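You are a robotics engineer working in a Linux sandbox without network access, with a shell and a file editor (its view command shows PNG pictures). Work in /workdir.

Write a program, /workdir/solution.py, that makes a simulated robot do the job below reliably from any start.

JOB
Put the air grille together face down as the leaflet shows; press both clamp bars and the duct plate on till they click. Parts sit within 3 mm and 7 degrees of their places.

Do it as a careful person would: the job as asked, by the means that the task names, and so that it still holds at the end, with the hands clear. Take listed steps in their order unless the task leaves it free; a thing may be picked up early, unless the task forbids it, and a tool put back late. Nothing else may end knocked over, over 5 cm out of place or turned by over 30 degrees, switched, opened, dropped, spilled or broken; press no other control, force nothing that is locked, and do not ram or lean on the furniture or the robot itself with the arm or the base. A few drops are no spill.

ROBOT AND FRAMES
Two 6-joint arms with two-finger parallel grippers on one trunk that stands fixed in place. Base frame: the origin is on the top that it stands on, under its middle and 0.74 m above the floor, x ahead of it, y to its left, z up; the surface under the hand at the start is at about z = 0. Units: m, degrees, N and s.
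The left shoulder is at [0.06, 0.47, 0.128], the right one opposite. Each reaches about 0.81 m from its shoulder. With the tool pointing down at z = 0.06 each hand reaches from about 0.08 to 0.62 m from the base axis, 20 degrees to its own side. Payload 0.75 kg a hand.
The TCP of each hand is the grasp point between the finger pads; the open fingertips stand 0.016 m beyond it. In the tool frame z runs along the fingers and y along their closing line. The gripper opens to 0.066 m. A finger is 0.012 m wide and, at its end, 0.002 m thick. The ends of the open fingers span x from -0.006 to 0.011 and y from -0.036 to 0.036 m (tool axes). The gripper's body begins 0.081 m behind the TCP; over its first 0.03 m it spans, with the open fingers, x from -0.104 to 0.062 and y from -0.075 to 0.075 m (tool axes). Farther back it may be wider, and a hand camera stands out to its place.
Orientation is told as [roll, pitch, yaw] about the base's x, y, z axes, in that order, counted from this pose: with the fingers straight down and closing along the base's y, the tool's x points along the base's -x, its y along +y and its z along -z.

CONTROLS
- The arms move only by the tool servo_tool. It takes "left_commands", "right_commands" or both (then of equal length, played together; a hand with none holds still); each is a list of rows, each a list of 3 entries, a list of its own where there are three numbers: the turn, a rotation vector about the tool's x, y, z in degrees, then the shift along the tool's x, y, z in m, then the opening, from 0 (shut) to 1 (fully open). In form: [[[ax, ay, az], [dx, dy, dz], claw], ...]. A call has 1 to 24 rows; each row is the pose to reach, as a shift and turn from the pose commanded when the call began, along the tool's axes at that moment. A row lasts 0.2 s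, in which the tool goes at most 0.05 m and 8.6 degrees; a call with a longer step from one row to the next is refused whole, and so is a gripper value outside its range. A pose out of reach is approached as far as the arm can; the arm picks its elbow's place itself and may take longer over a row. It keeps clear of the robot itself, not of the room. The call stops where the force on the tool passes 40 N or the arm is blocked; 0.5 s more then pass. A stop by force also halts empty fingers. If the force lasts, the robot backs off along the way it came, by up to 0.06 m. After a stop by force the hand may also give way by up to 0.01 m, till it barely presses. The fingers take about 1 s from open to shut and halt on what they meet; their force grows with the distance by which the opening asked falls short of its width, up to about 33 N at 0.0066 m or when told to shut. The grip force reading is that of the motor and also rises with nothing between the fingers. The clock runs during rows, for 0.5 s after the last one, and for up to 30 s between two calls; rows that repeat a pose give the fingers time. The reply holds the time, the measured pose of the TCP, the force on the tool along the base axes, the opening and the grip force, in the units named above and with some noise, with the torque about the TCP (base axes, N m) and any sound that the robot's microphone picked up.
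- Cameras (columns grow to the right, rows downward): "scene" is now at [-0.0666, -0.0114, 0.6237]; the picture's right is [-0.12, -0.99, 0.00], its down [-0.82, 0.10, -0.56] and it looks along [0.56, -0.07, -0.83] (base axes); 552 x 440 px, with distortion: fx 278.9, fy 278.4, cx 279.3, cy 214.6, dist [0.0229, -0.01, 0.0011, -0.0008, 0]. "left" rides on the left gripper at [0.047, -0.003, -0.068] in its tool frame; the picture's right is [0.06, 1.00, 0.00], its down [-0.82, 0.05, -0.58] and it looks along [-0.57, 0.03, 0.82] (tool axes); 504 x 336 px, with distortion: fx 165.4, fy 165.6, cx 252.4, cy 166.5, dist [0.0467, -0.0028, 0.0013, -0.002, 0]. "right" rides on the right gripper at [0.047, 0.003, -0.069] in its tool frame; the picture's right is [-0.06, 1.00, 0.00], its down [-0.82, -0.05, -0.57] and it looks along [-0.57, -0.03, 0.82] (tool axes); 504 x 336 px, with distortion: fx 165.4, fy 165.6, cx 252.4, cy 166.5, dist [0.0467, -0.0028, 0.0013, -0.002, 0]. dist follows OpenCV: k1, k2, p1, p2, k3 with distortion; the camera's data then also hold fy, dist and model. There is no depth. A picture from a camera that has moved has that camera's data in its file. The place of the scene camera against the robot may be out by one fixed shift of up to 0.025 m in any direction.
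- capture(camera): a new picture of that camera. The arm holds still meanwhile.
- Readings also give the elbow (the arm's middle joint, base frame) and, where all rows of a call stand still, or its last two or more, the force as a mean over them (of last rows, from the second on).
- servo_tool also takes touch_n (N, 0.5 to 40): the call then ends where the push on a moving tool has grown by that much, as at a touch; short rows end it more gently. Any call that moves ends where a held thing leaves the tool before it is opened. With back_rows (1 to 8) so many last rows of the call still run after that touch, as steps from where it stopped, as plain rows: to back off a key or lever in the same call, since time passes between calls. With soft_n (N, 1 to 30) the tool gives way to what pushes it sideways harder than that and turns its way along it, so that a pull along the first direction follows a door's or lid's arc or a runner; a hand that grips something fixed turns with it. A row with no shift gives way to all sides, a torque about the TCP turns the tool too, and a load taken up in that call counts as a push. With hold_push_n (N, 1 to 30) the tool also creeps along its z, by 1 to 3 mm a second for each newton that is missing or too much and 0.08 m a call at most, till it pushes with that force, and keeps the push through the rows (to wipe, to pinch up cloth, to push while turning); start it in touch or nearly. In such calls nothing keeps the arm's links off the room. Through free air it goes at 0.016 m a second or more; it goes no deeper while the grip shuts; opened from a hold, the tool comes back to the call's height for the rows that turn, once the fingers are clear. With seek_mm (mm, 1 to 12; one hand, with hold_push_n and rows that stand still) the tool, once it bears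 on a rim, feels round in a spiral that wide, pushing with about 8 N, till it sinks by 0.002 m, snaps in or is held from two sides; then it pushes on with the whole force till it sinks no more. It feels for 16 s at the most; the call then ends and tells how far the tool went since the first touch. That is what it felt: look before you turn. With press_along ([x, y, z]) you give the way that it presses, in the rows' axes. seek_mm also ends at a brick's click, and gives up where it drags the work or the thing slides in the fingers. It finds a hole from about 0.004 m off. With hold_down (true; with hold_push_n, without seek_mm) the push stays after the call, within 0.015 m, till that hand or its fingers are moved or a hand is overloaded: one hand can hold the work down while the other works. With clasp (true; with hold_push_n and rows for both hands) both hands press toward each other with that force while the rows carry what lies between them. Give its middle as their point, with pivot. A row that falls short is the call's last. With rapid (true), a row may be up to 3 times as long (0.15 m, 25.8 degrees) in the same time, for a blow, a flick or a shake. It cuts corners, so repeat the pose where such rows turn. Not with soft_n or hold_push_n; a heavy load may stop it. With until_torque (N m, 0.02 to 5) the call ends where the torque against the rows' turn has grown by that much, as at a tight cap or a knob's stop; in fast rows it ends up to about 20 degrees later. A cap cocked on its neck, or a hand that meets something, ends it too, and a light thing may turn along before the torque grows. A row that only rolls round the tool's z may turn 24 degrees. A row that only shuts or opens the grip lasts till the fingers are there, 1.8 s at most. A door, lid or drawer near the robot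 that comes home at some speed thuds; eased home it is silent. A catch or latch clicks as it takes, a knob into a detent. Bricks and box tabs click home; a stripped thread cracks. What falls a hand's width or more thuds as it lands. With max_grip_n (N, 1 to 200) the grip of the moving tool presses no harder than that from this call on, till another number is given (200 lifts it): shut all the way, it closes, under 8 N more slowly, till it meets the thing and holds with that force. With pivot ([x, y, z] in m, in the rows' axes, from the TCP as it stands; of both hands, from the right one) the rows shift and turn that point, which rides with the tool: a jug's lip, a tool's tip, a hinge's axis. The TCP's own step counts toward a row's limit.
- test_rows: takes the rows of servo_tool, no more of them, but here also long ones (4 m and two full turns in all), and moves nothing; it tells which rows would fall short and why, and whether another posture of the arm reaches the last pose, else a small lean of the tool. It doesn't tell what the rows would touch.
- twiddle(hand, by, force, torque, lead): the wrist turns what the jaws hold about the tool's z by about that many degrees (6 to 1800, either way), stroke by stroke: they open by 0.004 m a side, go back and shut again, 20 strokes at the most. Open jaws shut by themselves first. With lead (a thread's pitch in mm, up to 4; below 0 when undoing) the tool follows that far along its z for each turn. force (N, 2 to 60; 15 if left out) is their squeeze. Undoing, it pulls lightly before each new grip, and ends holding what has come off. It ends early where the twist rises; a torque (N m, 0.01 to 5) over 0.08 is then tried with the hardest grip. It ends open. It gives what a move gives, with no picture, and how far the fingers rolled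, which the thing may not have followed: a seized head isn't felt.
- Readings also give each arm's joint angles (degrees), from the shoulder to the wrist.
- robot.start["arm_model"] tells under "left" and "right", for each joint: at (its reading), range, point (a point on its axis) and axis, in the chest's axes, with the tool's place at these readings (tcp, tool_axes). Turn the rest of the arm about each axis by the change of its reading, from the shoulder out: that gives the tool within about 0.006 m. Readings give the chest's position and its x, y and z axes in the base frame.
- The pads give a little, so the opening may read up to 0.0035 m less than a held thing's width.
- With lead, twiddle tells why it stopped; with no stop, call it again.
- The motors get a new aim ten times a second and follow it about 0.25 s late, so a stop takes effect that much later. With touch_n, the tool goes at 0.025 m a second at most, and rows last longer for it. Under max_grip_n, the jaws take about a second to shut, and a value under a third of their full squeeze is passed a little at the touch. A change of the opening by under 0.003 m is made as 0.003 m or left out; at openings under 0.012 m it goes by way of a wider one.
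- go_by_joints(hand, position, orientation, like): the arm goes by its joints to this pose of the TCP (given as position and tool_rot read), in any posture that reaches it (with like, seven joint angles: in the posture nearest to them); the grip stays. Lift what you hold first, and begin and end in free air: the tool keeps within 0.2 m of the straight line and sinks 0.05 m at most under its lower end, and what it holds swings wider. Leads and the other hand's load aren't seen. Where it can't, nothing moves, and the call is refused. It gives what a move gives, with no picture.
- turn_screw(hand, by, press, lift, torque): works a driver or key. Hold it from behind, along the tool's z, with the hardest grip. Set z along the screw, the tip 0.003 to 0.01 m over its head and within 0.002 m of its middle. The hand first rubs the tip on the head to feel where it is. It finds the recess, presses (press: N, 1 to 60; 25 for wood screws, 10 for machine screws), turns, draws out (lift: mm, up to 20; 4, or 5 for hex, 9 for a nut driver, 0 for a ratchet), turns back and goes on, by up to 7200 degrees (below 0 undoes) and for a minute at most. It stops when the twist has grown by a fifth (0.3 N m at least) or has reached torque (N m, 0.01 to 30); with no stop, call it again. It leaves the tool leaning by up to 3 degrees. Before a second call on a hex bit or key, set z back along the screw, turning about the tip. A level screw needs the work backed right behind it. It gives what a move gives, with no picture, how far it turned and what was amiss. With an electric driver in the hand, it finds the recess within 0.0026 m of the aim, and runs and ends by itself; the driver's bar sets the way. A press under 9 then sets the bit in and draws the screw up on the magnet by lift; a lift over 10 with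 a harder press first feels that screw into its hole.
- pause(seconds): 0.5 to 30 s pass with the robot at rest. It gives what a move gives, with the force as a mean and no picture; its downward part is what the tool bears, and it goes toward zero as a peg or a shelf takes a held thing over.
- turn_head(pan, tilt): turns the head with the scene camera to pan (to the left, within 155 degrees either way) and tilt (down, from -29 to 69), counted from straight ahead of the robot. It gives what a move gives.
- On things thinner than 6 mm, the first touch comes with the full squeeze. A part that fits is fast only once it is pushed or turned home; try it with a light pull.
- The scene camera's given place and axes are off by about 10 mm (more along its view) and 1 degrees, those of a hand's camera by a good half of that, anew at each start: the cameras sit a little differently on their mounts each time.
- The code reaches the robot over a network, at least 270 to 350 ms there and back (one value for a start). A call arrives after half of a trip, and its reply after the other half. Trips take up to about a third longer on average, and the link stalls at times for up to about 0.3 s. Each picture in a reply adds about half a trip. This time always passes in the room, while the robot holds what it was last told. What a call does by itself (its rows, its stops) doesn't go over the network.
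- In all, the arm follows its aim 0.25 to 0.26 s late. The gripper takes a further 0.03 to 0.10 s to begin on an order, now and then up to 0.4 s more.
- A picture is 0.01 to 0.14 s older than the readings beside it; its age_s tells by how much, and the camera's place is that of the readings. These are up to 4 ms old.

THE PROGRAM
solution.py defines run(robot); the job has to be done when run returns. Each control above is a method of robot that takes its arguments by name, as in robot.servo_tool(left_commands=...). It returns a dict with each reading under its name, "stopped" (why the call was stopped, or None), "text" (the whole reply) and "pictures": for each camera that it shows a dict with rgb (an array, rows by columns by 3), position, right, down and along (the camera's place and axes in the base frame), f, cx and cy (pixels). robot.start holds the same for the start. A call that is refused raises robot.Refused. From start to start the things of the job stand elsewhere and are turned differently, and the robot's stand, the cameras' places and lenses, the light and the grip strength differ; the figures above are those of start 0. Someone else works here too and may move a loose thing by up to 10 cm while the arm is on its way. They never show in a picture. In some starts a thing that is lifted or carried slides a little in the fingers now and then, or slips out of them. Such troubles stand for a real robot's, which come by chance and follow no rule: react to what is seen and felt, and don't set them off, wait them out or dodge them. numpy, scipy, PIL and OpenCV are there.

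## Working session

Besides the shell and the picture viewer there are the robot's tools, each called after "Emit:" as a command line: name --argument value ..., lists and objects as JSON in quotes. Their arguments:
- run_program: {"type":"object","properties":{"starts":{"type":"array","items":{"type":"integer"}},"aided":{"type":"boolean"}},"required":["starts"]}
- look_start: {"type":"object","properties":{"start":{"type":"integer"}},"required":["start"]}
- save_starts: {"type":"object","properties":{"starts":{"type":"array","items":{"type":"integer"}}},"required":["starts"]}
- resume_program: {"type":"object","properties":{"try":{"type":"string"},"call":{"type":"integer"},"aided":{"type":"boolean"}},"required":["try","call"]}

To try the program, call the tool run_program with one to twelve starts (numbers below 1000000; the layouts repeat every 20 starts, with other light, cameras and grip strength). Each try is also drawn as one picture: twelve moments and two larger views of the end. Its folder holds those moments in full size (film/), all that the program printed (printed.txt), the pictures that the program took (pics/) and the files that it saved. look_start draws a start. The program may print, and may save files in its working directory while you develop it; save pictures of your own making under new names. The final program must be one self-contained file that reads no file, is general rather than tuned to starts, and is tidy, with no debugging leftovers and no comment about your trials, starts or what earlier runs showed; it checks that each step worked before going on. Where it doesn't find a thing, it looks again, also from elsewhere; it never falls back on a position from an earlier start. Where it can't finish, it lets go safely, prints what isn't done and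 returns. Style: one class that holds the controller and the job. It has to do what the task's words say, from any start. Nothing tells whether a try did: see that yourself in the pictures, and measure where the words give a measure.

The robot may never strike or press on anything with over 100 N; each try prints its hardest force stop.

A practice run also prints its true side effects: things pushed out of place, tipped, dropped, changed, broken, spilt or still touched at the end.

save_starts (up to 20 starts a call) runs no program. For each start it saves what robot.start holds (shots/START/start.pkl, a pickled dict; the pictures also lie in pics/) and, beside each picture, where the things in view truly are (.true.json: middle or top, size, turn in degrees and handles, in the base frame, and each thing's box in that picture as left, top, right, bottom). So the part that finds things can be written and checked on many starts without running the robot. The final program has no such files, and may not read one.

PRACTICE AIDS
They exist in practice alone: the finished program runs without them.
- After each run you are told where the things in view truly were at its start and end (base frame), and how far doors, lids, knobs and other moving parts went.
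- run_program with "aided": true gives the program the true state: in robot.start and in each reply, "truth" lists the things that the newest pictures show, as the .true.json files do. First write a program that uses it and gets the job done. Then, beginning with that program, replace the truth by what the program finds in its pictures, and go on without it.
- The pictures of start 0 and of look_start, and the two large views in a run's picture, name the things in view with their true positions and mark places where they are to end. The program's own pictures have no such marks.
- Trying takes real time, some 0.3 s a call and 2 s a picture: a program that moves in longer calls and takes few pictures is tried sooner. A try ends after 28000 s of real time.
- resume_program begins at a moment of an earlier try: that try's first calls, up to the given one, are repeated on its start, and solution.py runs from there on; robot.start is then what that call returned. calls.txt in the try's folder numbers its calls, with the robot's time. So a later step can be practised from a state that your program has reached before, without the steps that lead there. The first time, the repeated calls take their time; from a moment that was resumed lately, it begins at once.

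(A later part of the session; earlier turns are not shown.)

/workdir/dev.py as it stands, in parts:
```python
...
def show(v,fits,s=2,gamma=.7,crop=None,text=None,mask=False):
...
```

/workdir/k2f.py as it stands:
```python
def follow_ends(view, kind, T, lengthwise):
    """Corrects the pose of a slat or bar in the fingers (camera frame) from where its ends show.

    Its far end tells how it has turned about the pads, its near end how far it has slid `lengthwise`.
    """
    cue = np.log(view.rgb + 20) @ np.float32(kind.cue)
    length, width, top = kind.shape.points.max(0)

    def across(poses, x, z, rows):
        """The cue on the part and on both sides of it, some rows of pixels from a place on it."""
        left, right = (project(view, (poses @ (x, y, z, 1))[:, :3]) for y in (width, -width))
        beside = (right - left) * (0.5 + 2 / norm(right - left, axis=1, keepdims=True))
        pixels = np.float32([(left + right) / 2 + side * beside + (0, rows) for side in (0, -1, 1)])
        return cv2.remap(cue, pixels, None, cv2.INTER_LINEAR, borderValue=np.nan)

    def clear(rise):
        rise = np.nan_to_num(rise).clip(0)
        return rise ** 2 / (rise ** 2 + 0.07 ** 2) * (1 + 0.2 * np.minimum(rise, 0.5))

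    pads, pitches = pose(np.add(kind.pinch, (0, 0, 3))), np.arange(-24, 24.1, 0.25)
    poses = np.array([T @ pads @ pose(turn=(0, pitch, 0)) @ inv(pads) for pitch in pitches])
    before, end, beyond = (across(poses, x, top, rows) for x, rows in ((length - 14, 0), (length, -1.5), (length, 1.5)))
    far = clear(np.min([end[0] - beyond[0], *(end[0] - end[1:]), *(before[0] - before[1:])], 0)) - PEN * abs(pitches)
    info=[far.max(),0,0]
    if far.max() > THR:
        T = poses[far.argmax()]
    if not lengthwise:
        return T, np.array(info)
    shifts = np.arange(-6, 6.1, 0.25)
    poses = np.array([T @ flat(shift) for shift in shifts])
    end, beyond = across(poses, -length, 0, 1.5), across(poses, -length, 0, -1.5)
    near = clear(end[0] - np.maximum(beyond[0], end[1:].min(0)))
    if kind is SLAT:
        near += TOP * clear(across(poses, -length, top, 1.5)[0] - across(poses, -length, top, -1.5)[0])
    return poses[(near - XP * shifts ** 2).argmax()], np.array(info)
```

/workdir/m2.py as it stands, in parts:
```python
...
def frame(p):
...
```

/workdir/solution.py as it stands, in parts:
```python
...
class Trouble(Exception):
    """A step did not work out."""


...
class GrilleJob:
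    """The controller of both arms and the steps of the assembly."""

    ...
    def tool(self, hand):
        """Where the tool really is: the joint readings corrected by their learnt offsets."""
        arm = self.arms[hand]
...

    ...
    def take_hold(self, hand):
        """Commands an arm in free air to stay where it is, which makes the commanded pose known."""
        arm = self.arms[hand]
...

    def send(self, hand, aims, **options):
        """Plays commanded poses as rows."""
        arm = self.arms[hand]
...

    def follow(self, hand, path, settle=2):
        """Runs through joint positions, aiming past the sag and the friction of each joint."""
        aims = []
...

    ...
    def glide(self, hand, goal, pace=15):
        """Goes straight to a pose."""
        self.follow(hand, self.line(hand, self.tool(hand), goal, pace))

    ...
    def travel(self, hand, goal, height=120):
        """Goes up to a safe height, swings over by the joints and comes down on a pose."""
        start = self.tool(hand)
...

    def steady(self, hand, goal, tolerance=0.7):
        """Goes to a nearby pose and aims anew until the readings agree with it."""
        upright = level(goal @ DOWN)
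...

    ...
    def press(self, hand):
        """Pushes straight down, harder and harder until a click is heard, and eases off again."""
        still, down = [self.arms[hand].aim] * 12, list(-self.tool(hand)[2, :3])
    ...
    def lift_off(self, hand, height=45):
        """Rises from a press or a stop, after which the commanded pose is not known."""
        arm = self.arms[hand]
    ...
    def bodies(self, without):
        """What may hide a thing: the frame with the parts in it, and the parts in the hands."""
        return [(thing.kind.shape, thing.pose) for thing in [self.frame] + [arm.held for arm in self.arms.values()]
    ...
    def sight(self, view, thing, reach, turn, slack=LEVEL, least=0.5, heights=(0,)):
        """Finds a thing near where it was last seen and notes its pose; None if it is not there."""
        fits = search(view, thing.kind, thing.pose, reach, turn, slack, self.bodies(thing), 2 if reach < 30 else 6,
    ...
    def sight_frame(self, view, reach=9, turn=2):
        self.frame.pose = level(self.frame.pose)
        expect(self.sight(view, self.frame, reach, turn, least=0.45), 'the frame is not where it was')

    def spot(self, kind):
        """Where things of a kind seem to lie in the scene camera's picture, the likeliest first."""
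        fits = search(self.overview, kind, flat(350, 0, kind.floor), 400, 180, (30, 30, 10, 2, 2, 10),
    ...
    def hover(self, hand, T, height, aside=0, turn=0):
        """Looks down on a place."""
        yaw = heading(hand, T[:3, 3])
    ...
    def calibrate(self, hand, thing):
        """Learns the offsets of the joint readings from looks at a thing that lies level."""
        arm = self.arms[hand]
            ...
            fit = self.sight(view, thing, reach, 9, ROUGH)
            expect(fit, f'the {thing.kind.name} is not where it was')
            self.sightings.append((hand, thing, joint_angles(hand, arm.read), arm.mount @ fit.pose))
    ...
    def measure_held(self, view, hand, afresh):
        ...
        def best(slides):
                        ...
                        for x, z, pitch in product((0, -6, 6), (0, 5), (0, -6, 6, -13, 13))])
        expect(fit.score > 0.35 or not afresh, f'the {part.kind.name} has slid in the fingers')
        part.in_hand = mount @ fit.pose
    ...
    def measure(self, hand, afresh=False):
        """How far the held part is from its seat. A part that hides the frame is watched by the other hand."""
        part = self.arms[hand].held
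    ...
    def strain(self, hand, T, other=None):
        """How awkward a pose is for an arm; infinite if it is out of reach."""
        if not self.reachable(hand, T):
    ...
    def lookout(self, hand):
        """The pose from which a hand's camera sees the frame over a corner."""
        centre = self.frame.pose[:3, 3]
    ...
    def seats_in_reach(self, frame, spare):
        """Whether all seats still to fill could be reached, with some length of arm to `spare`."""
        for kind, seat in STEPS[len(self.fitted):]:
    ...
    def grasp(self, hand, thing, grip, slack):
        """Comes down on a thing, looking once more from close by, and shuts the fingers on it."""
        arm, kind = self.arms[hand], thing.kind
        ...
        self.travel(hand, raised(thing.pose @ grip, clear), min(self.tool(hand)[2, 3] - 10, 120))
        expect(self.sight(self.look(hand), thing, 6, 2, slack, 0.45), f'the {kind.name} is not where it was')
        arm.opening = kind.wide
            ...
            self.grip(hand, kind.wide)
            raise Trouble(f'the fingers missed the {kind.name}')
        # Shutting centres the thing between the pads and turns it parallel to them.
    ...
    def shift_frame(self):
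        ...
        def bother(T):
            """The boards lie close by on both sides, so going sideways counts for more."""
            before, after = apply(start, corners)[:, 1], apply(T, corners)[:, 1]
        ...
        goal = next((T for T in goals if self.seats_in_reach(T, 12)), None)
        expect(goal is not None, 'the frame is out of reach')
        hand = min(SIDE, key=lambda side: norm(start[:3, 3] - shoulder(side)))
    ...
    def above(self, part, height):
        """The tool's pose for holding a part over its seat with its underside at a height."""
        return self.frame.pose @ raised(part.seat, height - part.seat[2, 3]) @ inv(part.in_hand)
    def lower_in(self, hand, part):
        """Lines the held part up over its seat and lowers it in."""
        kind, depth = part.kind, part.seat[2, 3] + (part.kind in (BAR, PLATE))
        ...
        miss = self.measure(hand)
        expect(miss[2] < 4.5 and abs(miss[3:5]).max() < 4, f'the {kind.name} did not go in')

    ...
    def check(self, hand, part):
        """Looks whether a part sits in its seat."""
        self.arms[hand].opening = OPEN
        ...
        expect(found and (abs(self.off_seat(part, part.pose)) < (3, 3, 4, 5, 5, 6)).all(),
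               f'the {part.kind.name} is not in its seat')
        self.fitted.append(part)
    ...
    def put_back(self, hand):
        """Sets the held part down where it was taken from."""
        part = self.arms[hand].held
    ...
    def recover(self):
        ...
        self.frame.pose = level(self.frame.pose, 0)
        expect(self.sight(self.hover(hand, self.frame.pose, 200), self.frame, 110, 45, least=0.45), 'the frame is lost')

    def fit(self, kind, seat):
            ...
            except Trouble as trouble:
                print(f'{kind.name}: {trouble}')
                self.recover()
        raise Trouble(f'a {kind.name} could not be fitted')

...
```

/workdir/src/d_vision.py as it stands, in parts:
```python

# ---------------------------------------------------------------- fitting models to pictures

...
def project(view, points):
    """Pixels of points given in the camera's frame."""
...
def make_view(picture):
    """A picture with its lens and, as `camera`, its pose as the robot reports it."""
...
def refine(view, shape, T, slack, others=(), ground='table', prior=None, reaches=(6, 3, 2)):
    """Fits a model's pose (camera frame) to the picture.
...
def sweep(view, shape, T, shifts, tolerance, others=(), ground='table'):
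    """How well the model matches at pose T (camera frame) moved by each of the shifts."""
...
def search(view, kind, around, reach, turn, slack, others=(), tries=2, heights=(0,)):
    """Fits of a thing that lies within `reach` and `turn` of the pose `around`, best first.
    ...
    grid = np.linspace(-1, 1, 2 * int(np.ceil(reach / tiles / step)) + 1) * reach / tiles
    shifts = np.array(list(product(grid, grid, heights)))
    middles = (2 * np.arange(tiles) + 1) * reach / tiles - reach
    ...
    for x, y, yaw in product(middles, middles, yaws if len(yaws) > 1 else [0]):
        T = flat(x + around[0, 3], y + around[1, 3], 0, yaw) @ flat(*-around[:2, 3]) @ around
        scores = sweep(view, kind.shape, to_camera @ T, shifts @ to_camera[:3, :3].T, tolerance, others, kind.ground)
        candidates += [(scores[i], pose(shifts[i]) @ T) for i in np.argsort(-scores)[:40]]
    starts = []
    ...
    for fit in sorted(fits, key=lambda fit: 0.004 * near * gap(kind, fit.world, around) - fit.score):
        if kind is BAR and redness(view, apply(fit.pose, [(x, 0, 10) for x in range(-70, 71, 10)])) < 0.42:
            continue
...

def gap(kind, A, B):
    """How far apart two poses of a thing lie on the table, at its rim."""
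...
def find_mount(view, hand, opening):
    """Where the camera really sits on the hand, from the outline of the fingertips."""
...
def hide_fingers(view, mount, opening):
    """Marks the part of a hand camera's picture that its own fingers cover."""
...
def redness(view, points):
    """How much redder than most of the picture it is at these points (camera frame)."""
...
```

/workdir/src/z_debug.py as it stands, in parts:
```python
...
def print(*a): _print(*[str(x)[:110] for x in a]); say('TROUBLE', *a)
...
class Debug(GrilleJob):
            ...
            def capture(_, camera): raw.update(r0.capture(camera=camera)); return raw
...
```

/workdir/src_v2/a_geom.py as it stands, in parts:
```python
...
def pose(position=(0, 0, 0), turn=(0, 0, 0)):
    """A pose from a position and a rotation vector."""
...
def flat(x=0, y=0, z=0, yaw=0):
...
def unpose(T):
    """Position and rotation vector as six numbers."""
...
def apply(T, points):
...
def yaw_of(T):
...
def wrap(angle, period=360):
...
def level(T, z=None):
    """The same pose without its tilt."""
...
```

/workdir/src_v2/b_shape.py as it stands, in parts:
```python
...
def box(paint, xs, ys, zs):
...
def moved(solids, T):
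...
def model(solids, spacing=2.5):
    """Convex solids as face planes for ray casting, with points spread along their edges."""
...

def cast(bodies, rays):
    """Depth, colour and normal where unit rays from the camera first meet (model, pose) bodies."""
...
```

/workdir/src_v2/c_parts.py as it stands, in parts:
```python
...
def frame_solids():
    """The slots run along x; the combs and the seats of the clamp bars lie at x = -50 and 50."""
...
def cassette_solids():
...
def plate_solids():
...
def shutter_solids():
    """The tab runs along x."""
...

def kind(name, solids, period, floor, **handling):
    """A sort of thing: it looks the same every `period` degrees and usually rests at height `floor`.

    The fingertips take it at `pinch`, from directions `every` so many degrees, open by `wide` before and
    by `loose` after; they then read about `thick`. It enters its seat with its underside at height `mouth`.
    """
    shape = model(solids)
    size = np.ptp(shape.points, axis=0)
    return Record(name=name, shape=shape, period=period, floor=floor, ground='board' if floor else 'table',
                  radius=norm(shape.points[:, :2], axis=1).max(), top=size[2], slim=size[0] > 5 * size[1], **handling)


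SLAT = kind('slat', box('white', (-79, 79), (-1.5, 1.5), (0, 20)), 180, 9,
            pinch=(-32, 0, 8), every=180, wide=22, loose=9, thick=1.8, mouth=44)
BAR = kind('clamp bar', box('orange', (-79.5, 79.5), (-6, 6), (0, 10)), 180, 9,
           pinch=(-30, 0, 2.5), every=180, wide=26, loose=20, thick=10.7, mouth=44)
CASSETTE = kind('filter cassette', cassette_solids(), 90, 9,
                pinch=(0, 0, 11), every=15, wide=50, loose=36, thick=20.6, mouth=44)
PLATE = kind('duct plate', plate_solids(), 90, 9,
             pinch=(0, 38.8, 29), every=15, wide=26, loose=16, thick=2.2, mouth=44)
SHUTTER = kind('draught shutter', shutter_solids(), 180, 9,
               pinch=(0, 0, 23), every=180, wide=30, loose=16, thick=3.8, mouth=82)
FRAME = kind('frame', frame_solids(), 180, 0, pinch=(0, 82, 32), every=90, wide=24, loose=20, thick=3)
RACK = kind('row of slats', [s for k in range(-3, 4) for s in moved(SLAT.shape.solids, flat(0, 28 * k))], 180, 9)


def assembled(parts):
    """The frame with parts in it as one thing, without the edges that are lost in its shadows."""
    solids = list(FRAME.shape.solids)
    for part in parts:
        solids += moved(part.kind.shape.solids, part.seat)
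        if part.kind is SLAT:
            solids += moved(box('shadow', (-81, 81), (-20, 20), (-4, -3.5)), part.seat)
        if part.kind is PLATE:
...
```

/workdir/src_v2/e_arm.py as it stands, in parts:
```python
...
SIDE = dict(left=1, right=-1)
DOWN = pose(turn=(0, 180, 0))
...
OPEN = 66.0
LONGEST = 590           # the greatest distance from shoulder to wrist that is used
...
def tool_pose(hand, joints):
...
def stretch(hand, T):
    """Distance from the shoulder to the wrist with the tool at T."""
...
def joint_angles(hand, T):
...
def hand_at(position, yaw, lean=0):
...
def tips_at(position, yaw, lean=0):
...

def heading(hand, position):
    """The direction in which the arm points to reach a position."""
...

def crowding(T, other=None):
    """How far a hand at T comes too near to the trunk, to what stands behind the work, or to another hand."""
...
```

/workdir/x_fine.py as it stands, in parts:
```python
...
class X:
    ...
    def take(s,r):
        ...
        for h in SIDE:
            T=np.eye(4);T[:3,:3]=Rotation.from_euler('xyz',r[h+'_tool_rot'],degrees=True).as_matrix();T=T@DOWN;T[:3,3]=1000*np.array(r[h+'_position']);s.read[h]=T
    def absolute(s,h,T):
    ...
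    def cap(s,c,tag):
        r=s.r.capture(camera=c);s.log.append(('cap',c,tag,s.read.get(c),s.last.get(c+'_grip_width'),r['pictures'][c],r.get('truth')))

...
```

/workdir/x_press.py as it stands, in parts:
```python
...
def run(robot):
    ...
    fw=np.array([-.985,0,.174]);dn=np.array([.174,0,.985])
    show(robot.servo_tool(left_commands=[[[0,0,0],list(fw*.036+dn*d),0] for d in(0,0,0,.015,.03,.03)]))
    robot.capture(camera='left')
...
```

```bash
cd /workdir; python - <<'E'
def sub(f,a,b):
    s=open(f).read(); assert s.count(a)==1,(f,a,s.count(a)); open(f,'w').write(s.replace(a,b))
C='src/c_parts.py';V='src/d_vision.py';A='src/e_arm.py';B='src/b_shape.py'
s=open(C).read()
i=s.index('def kind(name');j=s.index('def assembled')
s=s[:i]+'''def kind(name, solids, period, floor, **handling):
    """A sort of thing: it looks the same every `period` degrees and usually rests at height `floor`.

    The fingertips take it at `pinch`, from directions `every` so many degrees and with at least `lean`, open by
    `wide` before and by `loose` after; they then read about `thick`. It enters its seat with its underside at
    height `mouth`. `cue` weighs red, green and blue so that it stands out from its surroundings.
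    """
    shape = model(solids)
    size = np.ptp(shape.points, axis=0)
    return Record(name=name, shape=shape, period=period, floor=floor, ground='board' if floor else 'table',
                  radius=norm(shape.points[:, :2], axis=1).max(), top=size[2], slim=size[0] > 5 * size[1],
                  **{'every': 180, 'lean': 0, 'mouth': 44, **handling})


WHITENESS, REDNESS = (0, 0, 1), (2.5, -2.5, 0)
SLAT = kind('slat', box('white', (-79, 79), (-1.5, 1.5), (0, 20)), 180, 9,
            pinch=(-35, 0, 8), lean=10, wide=22, loose=9, thick=1.8, cue=WHITENESS)
FLAT_SLAT = kind('slat', box('white', (-79, 79), (-10, 10), (0, 2.5)), 180, 0,
                 pinch=(-35, 0, -3), wide=32, loose=30, thick=18.7, cue=WHITENESS)
BAR = kind('clamp bar', box('orange', (-79.5, 79.5), (-6, 6), (0, 10)), 180, 9,
           pinch=(-36, 0, 2), lean=10, wide=26, loose=20, thick=10.7, cue=REDNESS)
SIDEWAYS_BAR = kind('clamp bar', box('orange', (-79.5, 79.5), (-5, 5), (0, 12)), 180, 9,
                    pinch=(-36, 0, 2), lean=10, wide=26, loose=20, thick=8.7, cue=REDNESS)
CASSETTE = kind('filter cassette', cassette_solids(), 90, 9, pinch=(0, 0, 11), every=15, wide=50, loose=36, thick=20.6)
PLATE = kind('duct plate', plate_solids(), 90, 9, pinch=(0, 38.8, 29), every=15, wide=26, loose=16, thick=2.2)
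SHUTTER = kind('draught shutter', shutter_solids(), 180, 9, pinch=(0, 0, 23), wide=30, loose=16, thick=3.8, mouth=82)
FRAME = kind('frame', frame_solids(), 180, 0, pinch=(0, 82, 32), every=90, wide=24, loose=20, thick=3)
RACK = kind('row of slats', [s for k in range(-3, 4) for s in moved(SLAT.shape.solids, flat(0, 28 * k))], 180, 9)
# What a long part becomes by a quarter turn about its length.
SLAT.rolled, FLAT_SLAT.rolled, BAR.rolled, SIDEWAYS_BAR.rolled = FLAT_SLAT, SLAT, SIDEWAYS_BAR, BAR


'''+s[j:]
open(C,'w').write(s)

sub(V,"""        T = flat(x + around[0, 3], y + around[1, 3], 0, yaw) @ flat(*-around[:2, 3]) @ around
        scores = sweep(view, kind.shape, to_camera @ T, shifts @ to_camera[:3, :3].T, tolerance, others, kind.ground)
""","""        T = around @ flat(x, y, 0, yaw)
        scores = sweep(view, kind.shape, to_camera @ T, shifts @ to_camera[:3, :3].T, tolerance, others, kind.ground)
""")
sub(V,"shifts = np.array(list(product(grid, grid, heights)))","shifts = np.array(list(product(grid, grid, heights))) @ around[:3, :3].T")
sub(V,"if kind is BAR and redness(view,","if kind.name == BAR.name and redness(view,")
sub(V,"""def gap(kind, A, B):""",'''def follow_ends(view, kind, T, lengthwise):
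    """Corrects the pose of a slat or bar in the fingers (camera frame, x pointing away) from where its ends show.

    Its far end tells how it has turned about the pads, its near end how far it has slid `lengthwise`.
    """
    cue = np.log(view.rgb + 20) @ np.float32(kind.cue)
    length, width, top = kind.shape.points.max(0)

    def across(poses, x, z, rows):
        """The cue on the part and on both sides of it, some rows of pixels from a place on it."""
        left, right = (project(view, (poses @ (x, y, z, 1))[:, :3]) for y in (width, -width))
        beside = (right - left) * (0.5 + 2 / norm(right - left, axis=1, keepdims=True))
        pixels = np.float32([(left + right) / 2 + side * beside + (0, rows) for side in (0, -1, 1)])
        return cv2.remap(cue, pixels, None, cv2.INTER_LINEAR, borderValue=np.nan)

    def clear(rise):
        rise = np.nan_to_num(rise).clip(0)
        return rise ** 2 / (rise ** 2 + 0.07 ** 2) * (1 + 0.2 * np.minimum(rise, 0.5))

    pads, pitches = pose(np.add(kind.pinch, (0, 0, 3))), np.arange(-24, 24.1, 0.25)
    poses = np.array([T @ pads @ pose(turn=(0, pitch, 0)) @ inv(pads) for pitch in pitches])
    before, end, beyond = (across(poses, x, top, rows) for x, rows in ((length - 14, 0), (length, -1.5), (length, 1.5)))
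    far = clear(np.min([end[0] - beyond[0], *(end[0] - end[1:]), *(before[0] - before[1:])], 0)) - abs(pitches) / 200
    if far.max() > 0.8:
        T = poses[far.argmax()]
    if not lengthwise:
        return T
    shifts = np.arange(-6, 6.1, 0.25)
    poses = np.array([T @ flat(shift) for shift in shifts])
    end, beyond = across(poses, -length, 0, 1.5), across(poses, -length, 0, -1.5)
    near = clear(end[0] - np.maximum(beyond[0], end[1:].min(0))) - (shifts / 5) ** 2
    if kind is SLAT:
        near += clear(across(poses, -length, top, 1.5)[0] - across(poses, -length, top, -1.5)[0]) / 2
    return poses[near.argmax()]


def gap(kind, A, B):''')
sub(A,"""def heading(hand""",'''def withdrawn(T, distance):
    """The tool moved upwards within the plane of its fingers, clear of what is between them."""
    way = np.array([0, 0, 1]) - T[2, 1] * T[:3, 1]
    return pose(distance * way / norm(way)) @ T


def heading(hand''')
sub(B,"""def cast(bodies""",'''def buried(bodies, points):
    """How many of the points lie inside (model, pose) bodies."""
    return sum((np.einsum('ijk,lk->lij', shape.planes, np.c_[points, np.ones(len(points))] @ inv(T).T) < 0)
               .all(2).any(1).sum() for shape, T in bodies)


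def cast(bodies''')
E
cat > src/f_job.py <<'E'


# ---------------------------------------------------------------- the job

STEPS = ([(SLAT, flat(0, y, 4)) for y in range(-60, 61, 20)] + [(BAR, flat(x, 0, 24, 90)) for x in (-50, 50)]
         + [(CASSETTE, flat(z=34)), (PLATE, flat(z=36)), (SHUTTER, flat(z=59.5))])
OTHER = dict(left='right', right='left')
PARKING = dict(left=hand_at((250, 400, 210), -20), right=hand_at((250, -400, 210), 20))
MEETING = (290, 0, 140)                 # where one hand passes a part to the other
SEARCH_PLACES = [flat(x, y) for y in (120, -120, 300, -300) for x in (230, 420)]
# How far off an expected pose may be, along and about the thing's own axes.
SLID, LEVEL, TILTED = (3, 3, 0.05, 0.03, 0.03, 2), (10, 10, 3, 0.3, 0.3, 5), (10, 10, 6, 8, 8, 5)
ROUGH, FALLEN = (30, 30, 10, 5, 5, 10), (30, 30, 15, 10, 10, 10)


class Trouble(Exception):
    """A step did not work out."""


def expect(condition, trouble):
    if not condition:
        raise Trouble(trouble)


def new_thing(kind, T, strayed=False):
    """A thing at a pose; one that has `strayed` is only somewhere near it and may lie any way."""
    return Record(identity=object(), kind=kind, pose=T, strayed=strayed, tidy=not strayed)


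def grips(kind):
    """The ways to hold a thing (tool in the thing's frame), each with its lean."""
    return [(lean, flat(yaw=yaw) @ tips_at(np.multiply(kind.pinch, (1, side, 1)), 0, lean)) for lean, yaw, side in
            product(range(kind.lean, 26, 5), range(0, 360, kind.every), (1, -1) if kind.pinch[1] else (1,))]


def facing_away(part):
    """The turn that makes a held part's x point away from the hand's camera."""
    return flat(yaw=180 * (part.in_hand[0, 0] > 0))


def side_of(T):
    return 'left' if T[1, 3] > 0 else 'right'


class GrilleJob:
    """The controller of both arms and the steps of the assembly."""

    def __init__(self, robot):
        self.robot = robot
        self.arms = {hand: Record(offsets=np.zeros(6), opening=OPEN, held=None, aim=None) for hand in SIDE}
        self.frame = None
        self.scene_shift = np.zeros(3)
        self.sightings = []
        self.loose = []
        self.fitted = []
        self.clicked = False
        self.note(robot.start)
        for hand, arm in self.arms.items():
            arm.mount = find_mount(make_view(robot.start['pictures'][hand]), hand, arm.width)

    # ------------------------------------------------------------ moving

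    def note(self, reply):
        self.reply = reply
        self.clicked = self.clicked or 'heard' in reply['text'] and 'snap' in reply['text']
        for hand, arm in self.arms.items():
            turn = Rotation.from_euler('xyz', reply[hand + '_tool_rot'], degrees=True).as_rotvec(degrees=True)
            arm.read = pose(1000 * np.array(reply[hand + '_position']), turn) @ DOWN
            arm.width = 1000 * reply[hand + '_grip_width']
            if arm.held:
                arm.held.pose = self.tool(hand) @ arm.held.in_hand

    def tool(self, hand):
        """Where the tool really is: the joint readings corrected by their learnt offsets."""
        arm = self.arms[hand]
        return tool_pose(hand, joint_angles(hand, arm.read) + arm.offsets)

    def joints_for(self, hand, T):
        return joint_angles(hand, T) - self.arms[hand].offsets

    def reachable(self, hand, T, spare=0):
        if stretch(hand, T) > 604 - spare:
            return False
        joints = self.joints_for(hand, T)
        return (stretch(hand, tool_pose(hand, joints)) < LONGEST - spare
                and joints[2] < 168 and abs(joints[4]) < 120 and abs(joints[5]) < 165)

    def take_hold(self, hand):
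        """Commands an arm in free air to stay where it is, which makes the commanded pose known."""
        arm = self.arms[hand]
        arm.aim = tool_pose(hand, joint_angles(hand, arm.read) + joint_play(hand, arm.read)[0])
        turn = Rotation.from_matrix((arm.aim @ DOWN)[:3, :3]).as_euler('xyz', degrees=True)
        self.note(self.robot.go_by_joints(hand=hand, position=list(arm.aim[:3, 3] / 1000), orientation=list(turn)))

    def send(self, hand, aims, **options):
        """Plays commanded poses as rows."""
        arm = self.arms[hand]
        for first in range(0, len(aims), 24):
            batch = aims[first:first + 24]
            steps = [unpose(inv(arm.aim) @ aim) for aim in batch]
            rows = [[list(step[3:]), list(step[:3] / 1000), arm.opening / OPEN] for step in steps]
            self.note(self.robot.servo_tool(**{hand + '_commands': rows}, **options))
            arm.aim = batch[-1]
            expect(not self.reply['stopped'], self.reply['stopped'])
            if arm.held:
                expect(arm.width > arm.held.kind.thick - 1.4, f'the {arm.held.kind.name} has slipped out')

    def follow(self, hand, path, settle=2):
        """Runs through joint positions, aiming past the sag and the friction of each joint."""
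        aims = []
        for before, joints in zip(path, path[1:]):
            sag, band = joint_play(hand, tool_pose(hand, joints))
            aims.append(tool_pose(hand, joints + sag + band * np.clip((joints - before) / 0.03, -1, 1)))
        self.send(hand, aims + aims[-1:] * settle + [tool_pose(hand, path[-1] + sag)])

    def line(self, hand, start, goal, pace):
        return [self.joints_for(hand, between(start, goal, share)) for share in shares(start, goal, pace)]

    def glide(self, hand, goal, pace=15):
        """Goes straight to a pose."""
        self.follow(hand, self.line(hand, self.tool(hand), goal, pace))

    def rise(self, hand, height):
        self.glide(hand, within_reach(hand, withdrawn(self.tool(hand), height)))

    def travel(self, hand, goal, height=120):
        """Goes up to a safe height, swings over by the joints and comes down on a pose."""
        start = self.tool(hand)
        up, over = (within_reach(hand, raised(T, max(0, height - T[2, 3]))) for T in (start, goal))
        swing = np.linspace(self.joints_for(hand, up), self.joints_for(hand, over), 9)
        poses = [tool_pose(hand, joints) for joints in swing]
        count = np.ceil(8 * max(rows_needed(A, B, 35) for A, B in zip(poses, poses[1:]))) + 1
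        self.follow(hand, self.line(hand, start, up, 25)[:-1] + list(np.linspace(swing[0], swing[-1], int(count)))
                    + self.line(hand, over, goal, 25)[1:])

    def steady(self, hand, goal, tolerance=0.7):
        """Goes to a nearby pose and aims anew until the readings agree with it."""
        upright = level(goal @ DOWN)
        for _ in range(5):
            miss = unpose(inv(upright) @ self.tool(hand) @ inv(goal) @ upright)
            if (abs(miss) < tolerance * np.array([1, 1, 2, 1, 1, 0.6])).all():
                break
            self.glide(hand, goal)

    def grip(self, hand, opening):
        arm = self.arms[hand]
        arm.opening = opening
        self.send(hand, [arm.aim] * 3)

    def press(self, hand):
        """Pushes straight down, harder and harder until a click is heard, and eases off again."""
        still, down = [self.arms[hand].aim] * 12, list(-self.tool(hand)[2, :3])
        for force in (10, 14, 18, 22, 26, 30, 30):
            if not self.clicked:
                self.send(hand, still, hold_push_n=force, press_along=down)
        self.send(hand, still, hold_push_n=2, press_along=down)

    def lift_off(self, hand, height=45):
        """Rises from a press or a stop, after which the commanded pose is not known."""
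        arm = self.arms[hand]
        goal = within_reach(hand, withdrawn(self.tool(hand), height))
        for _ in range(3):
            arm.aim = tool_pose(hand, joint_angles(hand, arm.read))
            if goal[2, 3] - self.tool(hand)[2, 3] > 15:
                self.glide(hand, goal)
        self.take_hold(hand)

    def park(self, hand):
        if norm(self.tool(hand)[:3, 3] - PARKING[hand][:3, 3]) > 30:
            self.travel(hand, PARKING[hand], 160)

    # ------------------------------------------------------------ seeing

    def look(self, camera):
        view = make_view(self.robot.capture(camera=camera)['pictures'][camera])
        if camera in SIDE:
            arm = self.arms[camera]
            hide_fingers(view, arm.mount, arm.width + (1 if arm.held else 0))
            view.camera = self.tool(camera) @ arm.mount
        else:
            view.camera[:3, 3] += self.scene_shift
        return view

    def hover(self, hand, T, height, aside=0, turn=0):
        """Looks down on a place."""
        yaw = heading(hand, T[:3, 3])
        spot = apply(flat(*T[:2, 3], 0, yaw), (-40, aside, height))
        self.park(OTHER[hand])
        self.arms[hand].opening = OPEN
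        self.travel(hand, within_reach(hand, hand_at(spot, yaw + turn, 8)))
        return self.look(hand)

    def watch(self, hand):
        self.arms[hand].opening = OPEN
        self.travel(hand, self.lookout(hand), 150)
        self.sight_frame(self.look(hand), 15, 4)

    def bodies(self, without):
        """What may hide a thing: the frame with the parts in it, and the parts in the hands."""
        return [(thing.kind.shape, thing.pose) for thing in [self.frame] + [arm.held for arm in self.arms.values()]
                if thing not in (None, without)]

    def candidates(self, view, thing, reach, turn, slack, heights=(0,)):
        """Fits of a thing near where it was last seen, without those of other parts of its kind."""
        fits = search(view, thing.kind, thing.pose, reach, turn, slack, self.bodies(thing), 2 if reach < 30 else 10,
                      heights)
        known = [self.frame.pose @ part.seat for part in self.fitted if part.kind is thing.kind]
        known += [part.pose for part in self.loose if part.kind is thing.kind and not part.strayed and part is not thing]
        return [fit for fit in fits if not any(
            norm((inv(T) @ fit.world)[1:3, 3] * (1, 0.5)) < 8 and gap(thing.kind, T, fit.world) < 30 for T in known)]

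    def sight(self, view, thing, reach, turn, slack=LEVEL, least=0.5, heights=(0,)):
        """Finds a thing near where it was last seen and notes its pose; None if it is not there."""
        for fit in self.candidates(view, thing, reach, turn, slack, heights):
            if fit.score > least:
                thing.pose = fit.world
                return fit

    def sight_frame(self, view, reach=9, turn=2):
        self.frame.pose = level(self.frame.pose)
        expect(self.sight(view, self.frame, reach, turn, least=0.45), 'the frame is not where it was')

    def spot(self, view, kind):
        """Where things of a kind seem to lie in the scene camera's picture, the likeliest first."""
        fits = search(view, kind, flat(350, 0, kind.floor), 400, 180, (30, 30, 10, 2, 2, 10), tries=12 if kind.slim else 6)
        return [new_thing(kind, level(fit.world, kind.floor)) for fit in fits
                if norm(fit.world[:2, 3]) < 750 and fit.score > 0.85 * fits[0].score]

    def calibrate(self, hand, thing):
        """Learns the offsets of the joint readings from looks at a thing that lies level."""
        arm = self.arms[hand]
        for stand, reach in (((190, 50, -20), 55), ((150, -50, 20), 35)):
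            view = self.hover(hand, thing.pose, *stand)
            thing.pose = level(thing.pose, thing.kind.floor)
            fit = self.sight(view, thing, reach, 9, ROUGH)
            expect(fit, f'the {thing.kind.name} is not where it was')
            self.sightings.append((hand, thing, joint_angles(hand, arm.read), arm.mount @ fit.pose))
            for side, offsets in joint_offsets(self.sightings).items():
                self.arms[side].offsets = offsets
            thing.pose = level(self.tool(hand) @ arm.mount @ fit.pose, thing.kind.floor)

    def get_bearings(self):
        """Finds the frame and the parts, and learns the errors of both arms and of the scene camera."""
        overview = self.look('scene')
        self.frame = self.spot(overview, FRAME)[0]
        roughly = self.frame.pose
        self.calibrate('right', self.frame)
        self.scene_shift = self.frame.pose[:3, 3] - roughly[:3, 3]
        overview.camera[:3, 3] += self.scene_shift
        cassette, rack = (self.spot(overview, kind)[0] for kind in (CASSETTE, RACK))
        self.calibrate('right', cassette)
        self.calibrate('left', self.frame)
        self.calibrate('left', rack)
        slats = sorted((rack.pose @ flat(0, 28 * k) for k in range(-3, 4)), key=lambda T: T[0, 3])
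        self.loose = [new_thing(SLAT, T) for T in slats] + [cassette]
        for kind, count in ((BAR, 2), (PLATE, 1), (SHUTTER, 1)):
            self.loose += self.spot(overview, kind)[:count]

    def find_frame(self):
        """Looks for the frame anew, in case it was moved."""
        hand = self.free_hand()
        self.frame.pose = level(self.frame.pose, 0)
        for stand in ((200, 0, 0), (230, 80, -25), (230, -80, 25)):
            if self.sight(self.hover(hand, self.frame.pose, *stand), self.frame, 120, 45, least=0.5):
                return self.park(hand)
        raise Trouble('the frame is lost')

    def hunt(self, part):
        """Looks from above for a part that has strayed."""
        hand, around = side_of(part.pose), level(part.pose, 0)
        kinds = (SLAT, FLAT_SLAT) if part.kind.name == SLAT.name else (BAR if part.kind.slim else part.kind,)
        for stand in ((170, 0, 0), (200, 80, -25), (200, -80, 25)):
            view = self.hover(hand, around, *stand)
            found = [(fit, kind) for kind in kinds
                     for fit in self.candidates(view, new_thing(kind, around), 120, 180, FALLEN, (2, 12, 27, 44))]
            fit, kind = max(found, key=lambda pair: pair[0].score, default=(None, None))
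            if fit and fit.score > (0.65 if kind.slim else 0.5):
                part.kind, part.pose, part.strayed, part.tidy = kind, fit.world, False, False
                return True
        return False

    def measure(self, hand, afresh=False):
        """How far the held part is from its seat. A part that hides the frame is watched by the other hand."""
        arm = self.arms[hand]
        part = arm.held
        if part.kind in (CASSETTE, PLATE):
            view = self.look(OTHER[hand])
            expect(self.sight(view, self.frame, 6, 2, SLID, 0.4), 'the frame is not where it was')
            expect(self.sight(view, part, 15, 6 if afresh else 2, (10, 10, 6, 3, 3, 5), least=0.45)
                   or self.sight(view, part, 25, 15, TILTED, 0.45, (0, -8)), f'the {part.kind.name} has slid')
            part.in_hand = inv(self.tool(hand)) @ part.pose
        else:
            view = self.look(hand)
            self.sight_frame(view, 12 if afresh else 5)
            self.measure_held(view, arm, afresh)
        return self.off_seat(part, self.tool(hand) @ part.in_hand)

    def measure_held(self, view, arm, afresh):
        """Finds how the part really lies in the fingers; `afresh` if it may have slid far."""
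        part, seen = arm.held, inv(arm.mount) @ arm.held.in_hand
        if part.kind.slim:
            turn = facing_away(part)
            part.in_hand = arm.mount @ follow_ends(view, part.kind, seen @ turn, afresh) @ turn
            return
        others = [(self.frame.kind.shape, inv(view.camera) @ self.frame.pose)]
        pads = pose(part.kind.pinch)
        slides = [(0, 0, 0)] + afresh * list(product((0, -5, 5), (0, -5), (0, -10, 10)))
        fits = [refine(view, part.kind.shape, seen @ pads @ pose((x, 0, z), (0, pitch, 0)) @ inv(pads),
                       (3 if afresh else 1, 1, 2, 2, 3, 3), others, reaches=(8, 5, 3, 2) if afresh else (4, 3, 2))
                for x, z, pitch in slides]
        fit = max(fits, key=lambda fit: fit.score - norm(unpose(inv(seen) @ fit.pose)) / 200)
        expect(fit.score > 0.35, f'the {part.kind.name} has slid')
        part.in_hand = arm.mount @ fit.pose

    def off_seat(self, part, T):
        return unpose(inv(self.frame.pose @ part.seat) @ T)

    # ------------------------------------------------------------ planning

    def free_hand(self):
        """The empty hand that is nearer to the frame."""
        hand = side_of(self.frame.pose)
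        return OTHER[hand] if self.arms[hand].held else hand

    def strain(self, hand, T, other=None):
        """How awkward a pose is for an arm; infinite if it is out of reach."""
        if not self.reachable(hand, T):
            return np.inf
        return 0.4 * max(stretch(hand, T) - 560, 0) + 0.07 * abs(joint_angles(hand, T)[5]) + crowding(T, other)

    def plan(self, hand, thing, goals, other=None):
        """The best grip on a thing (tool in its frame) for taking it to one of the goals; None if there is none."""
        obstacles = [(body.kind.shape, body.pose) for body in [self.frame] + self.loose
                     if body is not thing and not body.strayed and norm((body.pose - thing.pose)[:3, 3]) < 250]
        options = []
        for lean, grip in grips(thing.kind):
            cost = lean + self.strain(hand, raised(thing.pose @ grip, 25))
            if cost < np.inf:
                cost += min(self.strain(hand, goal @ grip, other) for goal in goals)
                cost += 10 * buried(obstacles, apply(thing.pose @ grip, hand_points(thing.kind.wide)))
                options.append((cost, grip))
        cost, grip = min(options, key=lambda option: option[0], default=(np.inf, None))
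        return grip if cost < np.inf else None

    def mouths(self, frame, kind, seat):
        """The poses of a part just over its seat, each way round that it may lie there."""
        return [raised(frame @ seat, kind.mouth + 10 - seat[2, 3]) @ flat(yaw=yaw) for yaw in range(0, 360, kind.period)]

    def watcher(self, hand, kind):
        return self.lookout(OTHER[hand]) if kind in (CASSETTE, PLATE) else None

    def plan_pick(self, part, seat):
        """The hand that is to take a part, and its grip; if need be, one that cannot reach the seat as yet."""
        near = side_of(part.pose)
        seats = self.mouths(self.frame.pose, part.kind, seat)
        choices = [(near, seats), (OTHER[near], seats), (near, [part.pose])]
        for hand, goals in [('right', [part.pose]), ('left', [part.pose])] if part.kind is FLAT_SLAT else choices:
            grip = self.plan(hand, part, goals, self.watcher(hand, part.kind))
            if grip is not None:
                return hand, grip
        raise Trouble(f'the {part.kind.name} is out of reach')

    def lookout(self, hand):
        """The pose from which a hand's camera sees the frame over a corner."""
        centre = self.frame.pose[:3, 3]
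        yaw = heading(hand, centre)
        yaw += np.clip(wrap(yaw_of(self.frame.pose) + 45 - yaw, 90), -25, 25)
        return hand_at(apply(flat(*centre[:2], 0, yaw), (-165, 0, 135)), yaw, 35)

    def seats_in_reach(self, frame, spare):
        """Whether all seats still to fill could be reached, with some length of arm to `spare`."""
        return all(any(self.reachable('right' if kind in (CASSETTE, PLATE) else 'left', mouth @ grip, spare)
                       for mouth in self.mouths(frame, kind, seat)[:1] for _, grip in grips(kind)[::-1])
                   for kind, seat in STEPS[len(self.fitted):])

    # ------------------------------------------------------------ handling

    def grasp(self, hand, thing, grip, slack, margin=6):
        """Comes down on a thing, looking once more from close by, and shuts the fingers on it."""
        arm, kind = self.arms[hand], thing.kind
        clear = flat(z=kind.top - kind.pinch[2] + margin)
        arm.opening = kind.wide if kind.slim else max(kind.wide, 40)
        self.travel(hand, thing.pose @ clear @ grip, min(self.tool(hand)[2, 3] - 10, 120))
        expect(self.sight(self.look(hand), thing, 6, 2, slack, 0.45), f'the {kind.name} is not where it was')
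        arm.opening = kind.wide
        self.steady(hand, thing.pose @ clear @ grip, 1.5)
        if kind is FLAT_SLAT:
            self.glide(hand, thing.pose @ grip, 4)
        else:
            self.steady(hand, thing.pose @ grip, 1)
        seen = inv(self.tool(hand)) @ thing.pose
        self.grip(hand, 0)
        if kind is BAR and abs(arm.width - SIDEWAYS_BAR.thick) < abs(arm.width - BAR.thick):
            thing.kind = SIDEWAYS_BAR
        if abs(arm.width - thing.kind.thick) > 1.4:
            thing.kind = kind
            self.grip(hand, kind.wide)
            raise Trouble(f'the fingers missed the {kind.name}')
        # Shutting centres the thing between the pads and turns it parallel to them.
        tips = pose((3, 0, 16))
        miss = unpose(inv(tips) @ seen @ grip @ tips)
        thing.in_hand = tips @ pose(miss[:3] * (1, 0, 1), miss[3:] * (0, 1, 0)) @ inv(grip @ tips)
        thing.home = thing.pose
        arm.held = thing

    def release(self, hand):
        arm = self.arms[hand]
        kind, arm.held = arm.held.kind, None
        self.grip(hand, kind.loose)

    def shift_frame(self, in_reach):
        """Slides the frame as little as is needed to make `in_reach(frame pose, spare length)` hold."""
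        start = level(self.frame.pose)
        if in_reach(start, 0 if self.fitted else 6):
            return
        corners = list(product((-105, 105), (-105, 105), (0,)))

        def bother(T):
            """The boards lie close by on both sides, so going sideways counts for more."""
            before, after = apply(start, corners)[:, 1], apply(T, corners)[:, 1]
            return gap(FRAME, start, T) + 3 * max(after.max() - before.max(), before.min() - after.min(), 0)

        goals = sorted((flat(x, y) @ start @ flat(yaw=yaw) for x, y, yaw in
                        product(range(-100, 1, 10), range(-90, 91, 10), range(-25, 26, 5))), key=bother)
        goal = next((T for T in goals if in_reach(T, 12)), None)
        expect(goal is not None, 'the frame is out of reach')
        hand = self.free_hand()
        self.sight_frame(self.hover(hand, start, 150))
        grip = self.plan(hand, self.frame, [raised(goal, 25)])
        expect(grip is not None, 'the frame is out of reach')
        self.grasp(hand, self.frame, grip, LEVEL)
        self.glide(hand, level(goal, self.frame.pose[2, 3]) @ inv(self.frame.in_hand), 5)
        self.release(hand)
        self.rise(hand, 45)
        self.sight_frame(self.hover(hand, goal, 150), 15, 5)

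    def approach(self, part, seat):
        """Brings a hand over a part and tells whether it is there."""
        hand, grip = self.plan_pick(part, seat)
        kind = part.kind
        self.park(OTHER[hand])
        self.arms[hand].opening = kind.wide if kind is SLAT and part.tidy else OPEN
        self.travel(hand, within_reach(hand, part.pose @ grip @ pose((0, 0, -60))))
        slack = FALLEN if not part.tidy else LEVEL if kind.slim else TILTED
        least = 0.72 if kind.slim and part.tidy else 0.55
        reach = 12 if kind is SLAT and part.tidy else 20
        return self.sight(self.look(hand), part, reach, 90 if kind is SHUTTER else 8, slack, least, (0, -8))

    def find(self, kind, seat):
        """A loose part of this kind, with a hand over it."""
        for surveyed in (False, True):
            if surveyed:
                self.survey(kind)
            for part in [part for part in self.loose if part.kind.name == kind.name]:
                if not part.strayed and self.approach(part, seat) or self.hunt(part) and self.approach(part, seat):
                    return part
                self.loose.remove(part)
        raise Trouble(f'no {kind.name} is to be found')

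    def survey(self, kind):
        """Notes places at which to look for a part that is missing."""
        for hand in SIDE:
            self.park(hand)
        overview = self.look('scene')
        likely = [thing.pose for form in ((FLAT_SLAT, SLAT) if kind is SLAT else (kind,))
                  for thing in self.spot(overview, form)[:2]]
        self.loose += [new_thing(kind, T, strayed=True) for T in likely + [self.frame.pose] + SEARCH_PLACES]

    def pick(self, kind, seat):
        """Finds a part and lifts it."""
        self.shift_frame(self.seats_in_reach)
        part = self.find(kind, seat)
        self.loose = [other for other in self.loose if other is not part and not other.strayed] + [part]
        if part.kind.slim and part.tidy:
            part.pose = level(part.pose)
        hand, grip = self.plan_pick(part, seat)
        self.park(OTHER[hand])
        self.grasp(hand, part, grip, LEVEL if part.kind.slim and part.tidy else TILTED, 6 if part.tidy else 14)
        self.loose.remove(part)
        self.rise(hand, 30)
        return hand

    def hand_over(self, giver):
        """Passes a slat or bar to the other hand, which takes it a quarter turn further round."""
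        taker, part = OTHER[giver], self.arms[giver].held
        kind, side = part.kind.rolled, SIDE[giver]
        middle = part.in_hand @ facing_away(part) @ flat(z=part.kind.top / 2)
        self.park(taker)
        self.travel(giver, pose(MEETING, (-45 * side, 0, 0)) @ inv(middle), MEETING[2])
        turned = new_thing(kind, self.tool(giver) @ middle @ pose(turn=(90 * side, 0, 0)) @ flat(0, 0, -kind.top / 2, 180))
        grip = tips_at(kind.pinch, 0, 20)
        self.arms[taker].opening = OPEN
        self.travel(taker, turned.pose @ flat(z=70) @ grip, 0)
        self.glide(taker, turned.pose @ flat(z=40) @ grip)
        fits = search(self.look(taker), kind, turned.pose, 15, 6, TILTED, heights=(0, -7, 7))
        expect(fits and fits[0].score > 0.45, f'the {kind.name} is not seen in the other hand')
        turned.pose = fits[0].world
        self.arms[giver].held = None
        try:
            self.grasp(taker, turned, grip, TILTED)
        finally:
            self.arms[giver].held = part
        turned.home = part.home
        self.release(giver)
        self.rise(giver, 60)
        self.park(giver)
        return taker

    def above(self, part, height):
        """The tool's pose for holding a part over its seat with its underside at a height."""
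        return self.frame.pose @ raised(part.seat, height - part.seat[2, 3]) @ inv(part.in_hand)

    def bring_over(self, hand, seat):
        """Carries the held part to its seat, the way round that suits the arm best."""
        part = self.arms[hand].held
        kind, grip = part.kind, inv(part.in_hand)
        self.shift_frame(lambda frame, spare: any(self.reachable(hand, mouth @ grip, spare - 6)
                                                  for mouth in self.mouths(frame, kind, seat)))
        strains = [self.strain(hand, within_reach(hand, mouth @ grip), self.watcher(hand, kind))
                   + stretch(hand, mouth @ grip) - stretch(hand, within_reach(hand, mouth @ grip))
                   for mouth in self.mouths(self.frame.pose, kind, seat)]
        part.seat = seat @ flat(yaw=kind.period * np.argmin(strains))
        if kind in (CASSETTE, PLATE):
            self.watch(OTHER[hand])
        else:
            self.park(OTHER[hand])
        # Held a little ahead, a long part leaves the near rim in view and shows its own near end well.
        first = self.above(part, kind.mouth + 18) @ pose((0 if kind in (CASSETTE, PLATE) else -12, 0, 0))
        self.travel(hand, within_reach(hand, first), first[2, 3] + 7)
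        self.measure(hand, afresh=True)

    def line_up(self, hand, part):
        for _ in range(4):
            self.steady(hand, self.above(part, part.kind.mouth + 4))
            miss = self.measure(hand)
            if abs(miss[:2]).max() < 0.9 and abs(miss[5]) < (2 if part.kind is SHUTTER else 0.6):
                return
        expect(abs(miss[:2]).max() < 3, f'the {part.kind.name} cannot be brought over its seat')

    def enter(self, hand, part):
        """Dips a slat or bar below the rim. An end that catches there tips it, which tells which way it is off."""
        for _ in range(4):
            self.line_up(hand, part)
            before = part.in_hand
            self.glide(hand, self.above(part, part.kind.mouth - 7), 4)
            self.measure(hand)
            tipped = unpose(inv(before) @ part.in_hand)[4]
            if abs(tipped) < 1.6:
                return
            self.rise(hand, 14)
            part.in_hand = part.in_hand @ flat(-2 * np.sign(tipped))
        raise Trouble(f'the {part.kind.name} catches on the rim')

    def lower_in(self, hand, seat):
        """Lines the held part up over its seat and lowers it in."""
        part = self.arms[hand].held
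        kind = part.kind
        self.bring_over(hand, seat)
        if kind.slim:
            self.enter(hand, part)
        else:
            self.line_up(hand, part)
            self.glide(hand, self.above(part, kind.mouth - 3), 4)
        if kind is SLAT:
            self.steady(hand, self.above(part, 19))
        self.clicked = False
        self.glide(hand, self.above(part, seat[2, 3] + (kind in (BAR, PLATE))), 5)
        miss = self.measure(hand)
        expect(self.clicked or miss[2] < 4.5 and abs(miss[3:5]).max() < 5, f'the {kind.name} did not go in')

    def press_home(self, hand):
        """Presses the held part and lets go of it if it clicks; a bar is first gripped nearer to its middle."""
        part = self.arms[hand].held
        if part.kind is BAR:
            self.grip(hand, BAR.loose)
            tool = self.tool(hand)
            self.steady(hand, pose(0.55 * (part.pose - tool)[:3, 3] * (1, 1, 0)) @ tool, 1)
            part.in_hand = inv(self.tool(hand)) @ tool @ part.in_hand
            self.grip(hand, 0)
        try:
            self.press(hand)
        finally:
            if self.clicked:
                self.release(hand)
        self.lift_off(hand)
        return self.clicked

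    def check(self, hand, part):
        """Looks whether a part sits in its seat."""
        self.arms[hand].opening = OPEN
        self.glide(hand, within_reach(hand, self.tool(hand) @ pose((-10, 0, 0))))
        view = self.look(hand)
        work = new_thing(assembled(self.fitted + [part]), level(self.frame.pose))
        fits = search(view, work.kind, work.pose, 9, 2, LEVEL)
        expect(fits and fits[0].score > 0.45, 'the frame is not where it was')
        self.frame.pose = fits[0].world
        part.pose = self.frame.pose @ part.seat
        slack = (0.7, 0.7, 1, 1, 0.7, 0.5) if part.kind.slim else (3, 3, 3, 3, 3, 5)
        found = self.sight(view, part, 1, 0, slack)
        expect(found and (abs(self.off_seat(part, part.pose)) < (3, 3, 4, 5, 5, 6)).all(),
               f'the {part.kind.name} is not in its seat')
        self.fitted.append(part)
        self.frame.kind = work.kind

    def put_back(self, hand):
        """Sets the held part down where it was taken from."""
        part = self.arms[hand].held
        goal = part.home @ inv(part.in_hand)
        self.park(OTHER[hand])
        self.travel(hand, within_reach(hand, raised(goal, 25)), goal[2, 3] + part.kind.mouth + 16)
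        self.steady(hand, within_reach(hand, raised(goal, 12)))
        self.glide(hand, within_reach(hand, goal), 5)
        self.loose.insert(0, new_thing(part.kind, part.pose, strayed=True))
        self.release(hand)
        self.rise(hand, 45)

    def recover(self, let_go):
        """Gets both hands into the open, notes where a part fell, and looks where the frame now is."""
        for hand, arm in sorted(self.arms.items(), key=lambda item: item[1].held is not None):
            if arm.held and (arm.width < arm.held.kind.thick - 1.2 or 'left the tool' in self.reply['text']):
                self.loose.insert(0, new_thing(arm.held.kind, arm.held.pose, strayed=True))
                arm.held = None
            if self.tool(hand)[2, 3] < 200:
                self.lift_off(hand, 50)
            self.take_hold(hand)
            if arm.held and let_go:
                self.put_back(hand)
        self.find_frame()

    def fit(self, kind, seat):
        """Takes a part, turns it the right way up, and puts it into its seat."""
        hand = next((hand for hand, arm in self.arms.items() if arm.held), None) or self.pick(kind, seat)
        if self.arms[hand].held.kind is not kind:
            hand = self.hand_over(hand)
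        self.lower_in(hand, seat)
        part = self.arms[hand].held
        if kind not in (BAR, PLATE):
            self.release(hand)
            self.rise(hand, 45)
        elif not self.press_home(hand):
            expect(kind is BAR, f'the {kind.name} did not click')
            # A bar that lies in its seat and does not click is upside down.
            hand = self.hand_over(self.hand_over(hand))
            self.lower_in(hand, seat)
            part = self.arms[hand].held
            expect(self.press_home(hand), f'the {kind.name} did not click')
        try:
            self.check(hand, part)
        except Trouble:
            self.loose.insert(0, new_thing(kind, part.pose, strayed=True))
            raise

    def run(self):
        for hand in SIDE:
            self.take_hold(hand)
            self.park(hand)
        self.get_bearings()
        for kind, seat in STEPS:
            for attempt in range(7):
                try:
                    if attempt:
                        self.recover(let_go=attempt % 2 == 0)
                    self.fit(kind, seat)
                    break
                except (Trouble, self.robot.Refused) as trouble:
                    print(f'{kind.name}: {trouble}')
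            else:
                raise Trouble(f'a {kind.name} could not be fitted')
        for hand in SIDE:
            self.park(hand)


def run(robot):
    GrilleJob(robot).run()
E
python - <<'E'
def sub(f,a,b):
    s=open(f).read(); assert s.count(a)==1,(f,a,s.count(a)); open(f,'w').write(s.replace(a,b))
sub('/workdir/src/e_arm.py',"def crowding(",'''def hand_points(opening):
    """Points on the fingers and under the camera and the rail, in the tool frame."""
    fingers = [(3 + x * (5 + 0.25 * up), side * (opening / 2 + out * (2 + 0.42 * up)), 16 - up)
               for x, side, out, up in product((-1, 1), (-1, 1), (0, 0.35, 0.7, 1), (6, 14, 24, 36))]
    return np.array(fingers + [(x, y, -62) for x, y in product((50, 65), (-20, 0, 20))])


def crowding(''')
E
```

```text
(no output)
```

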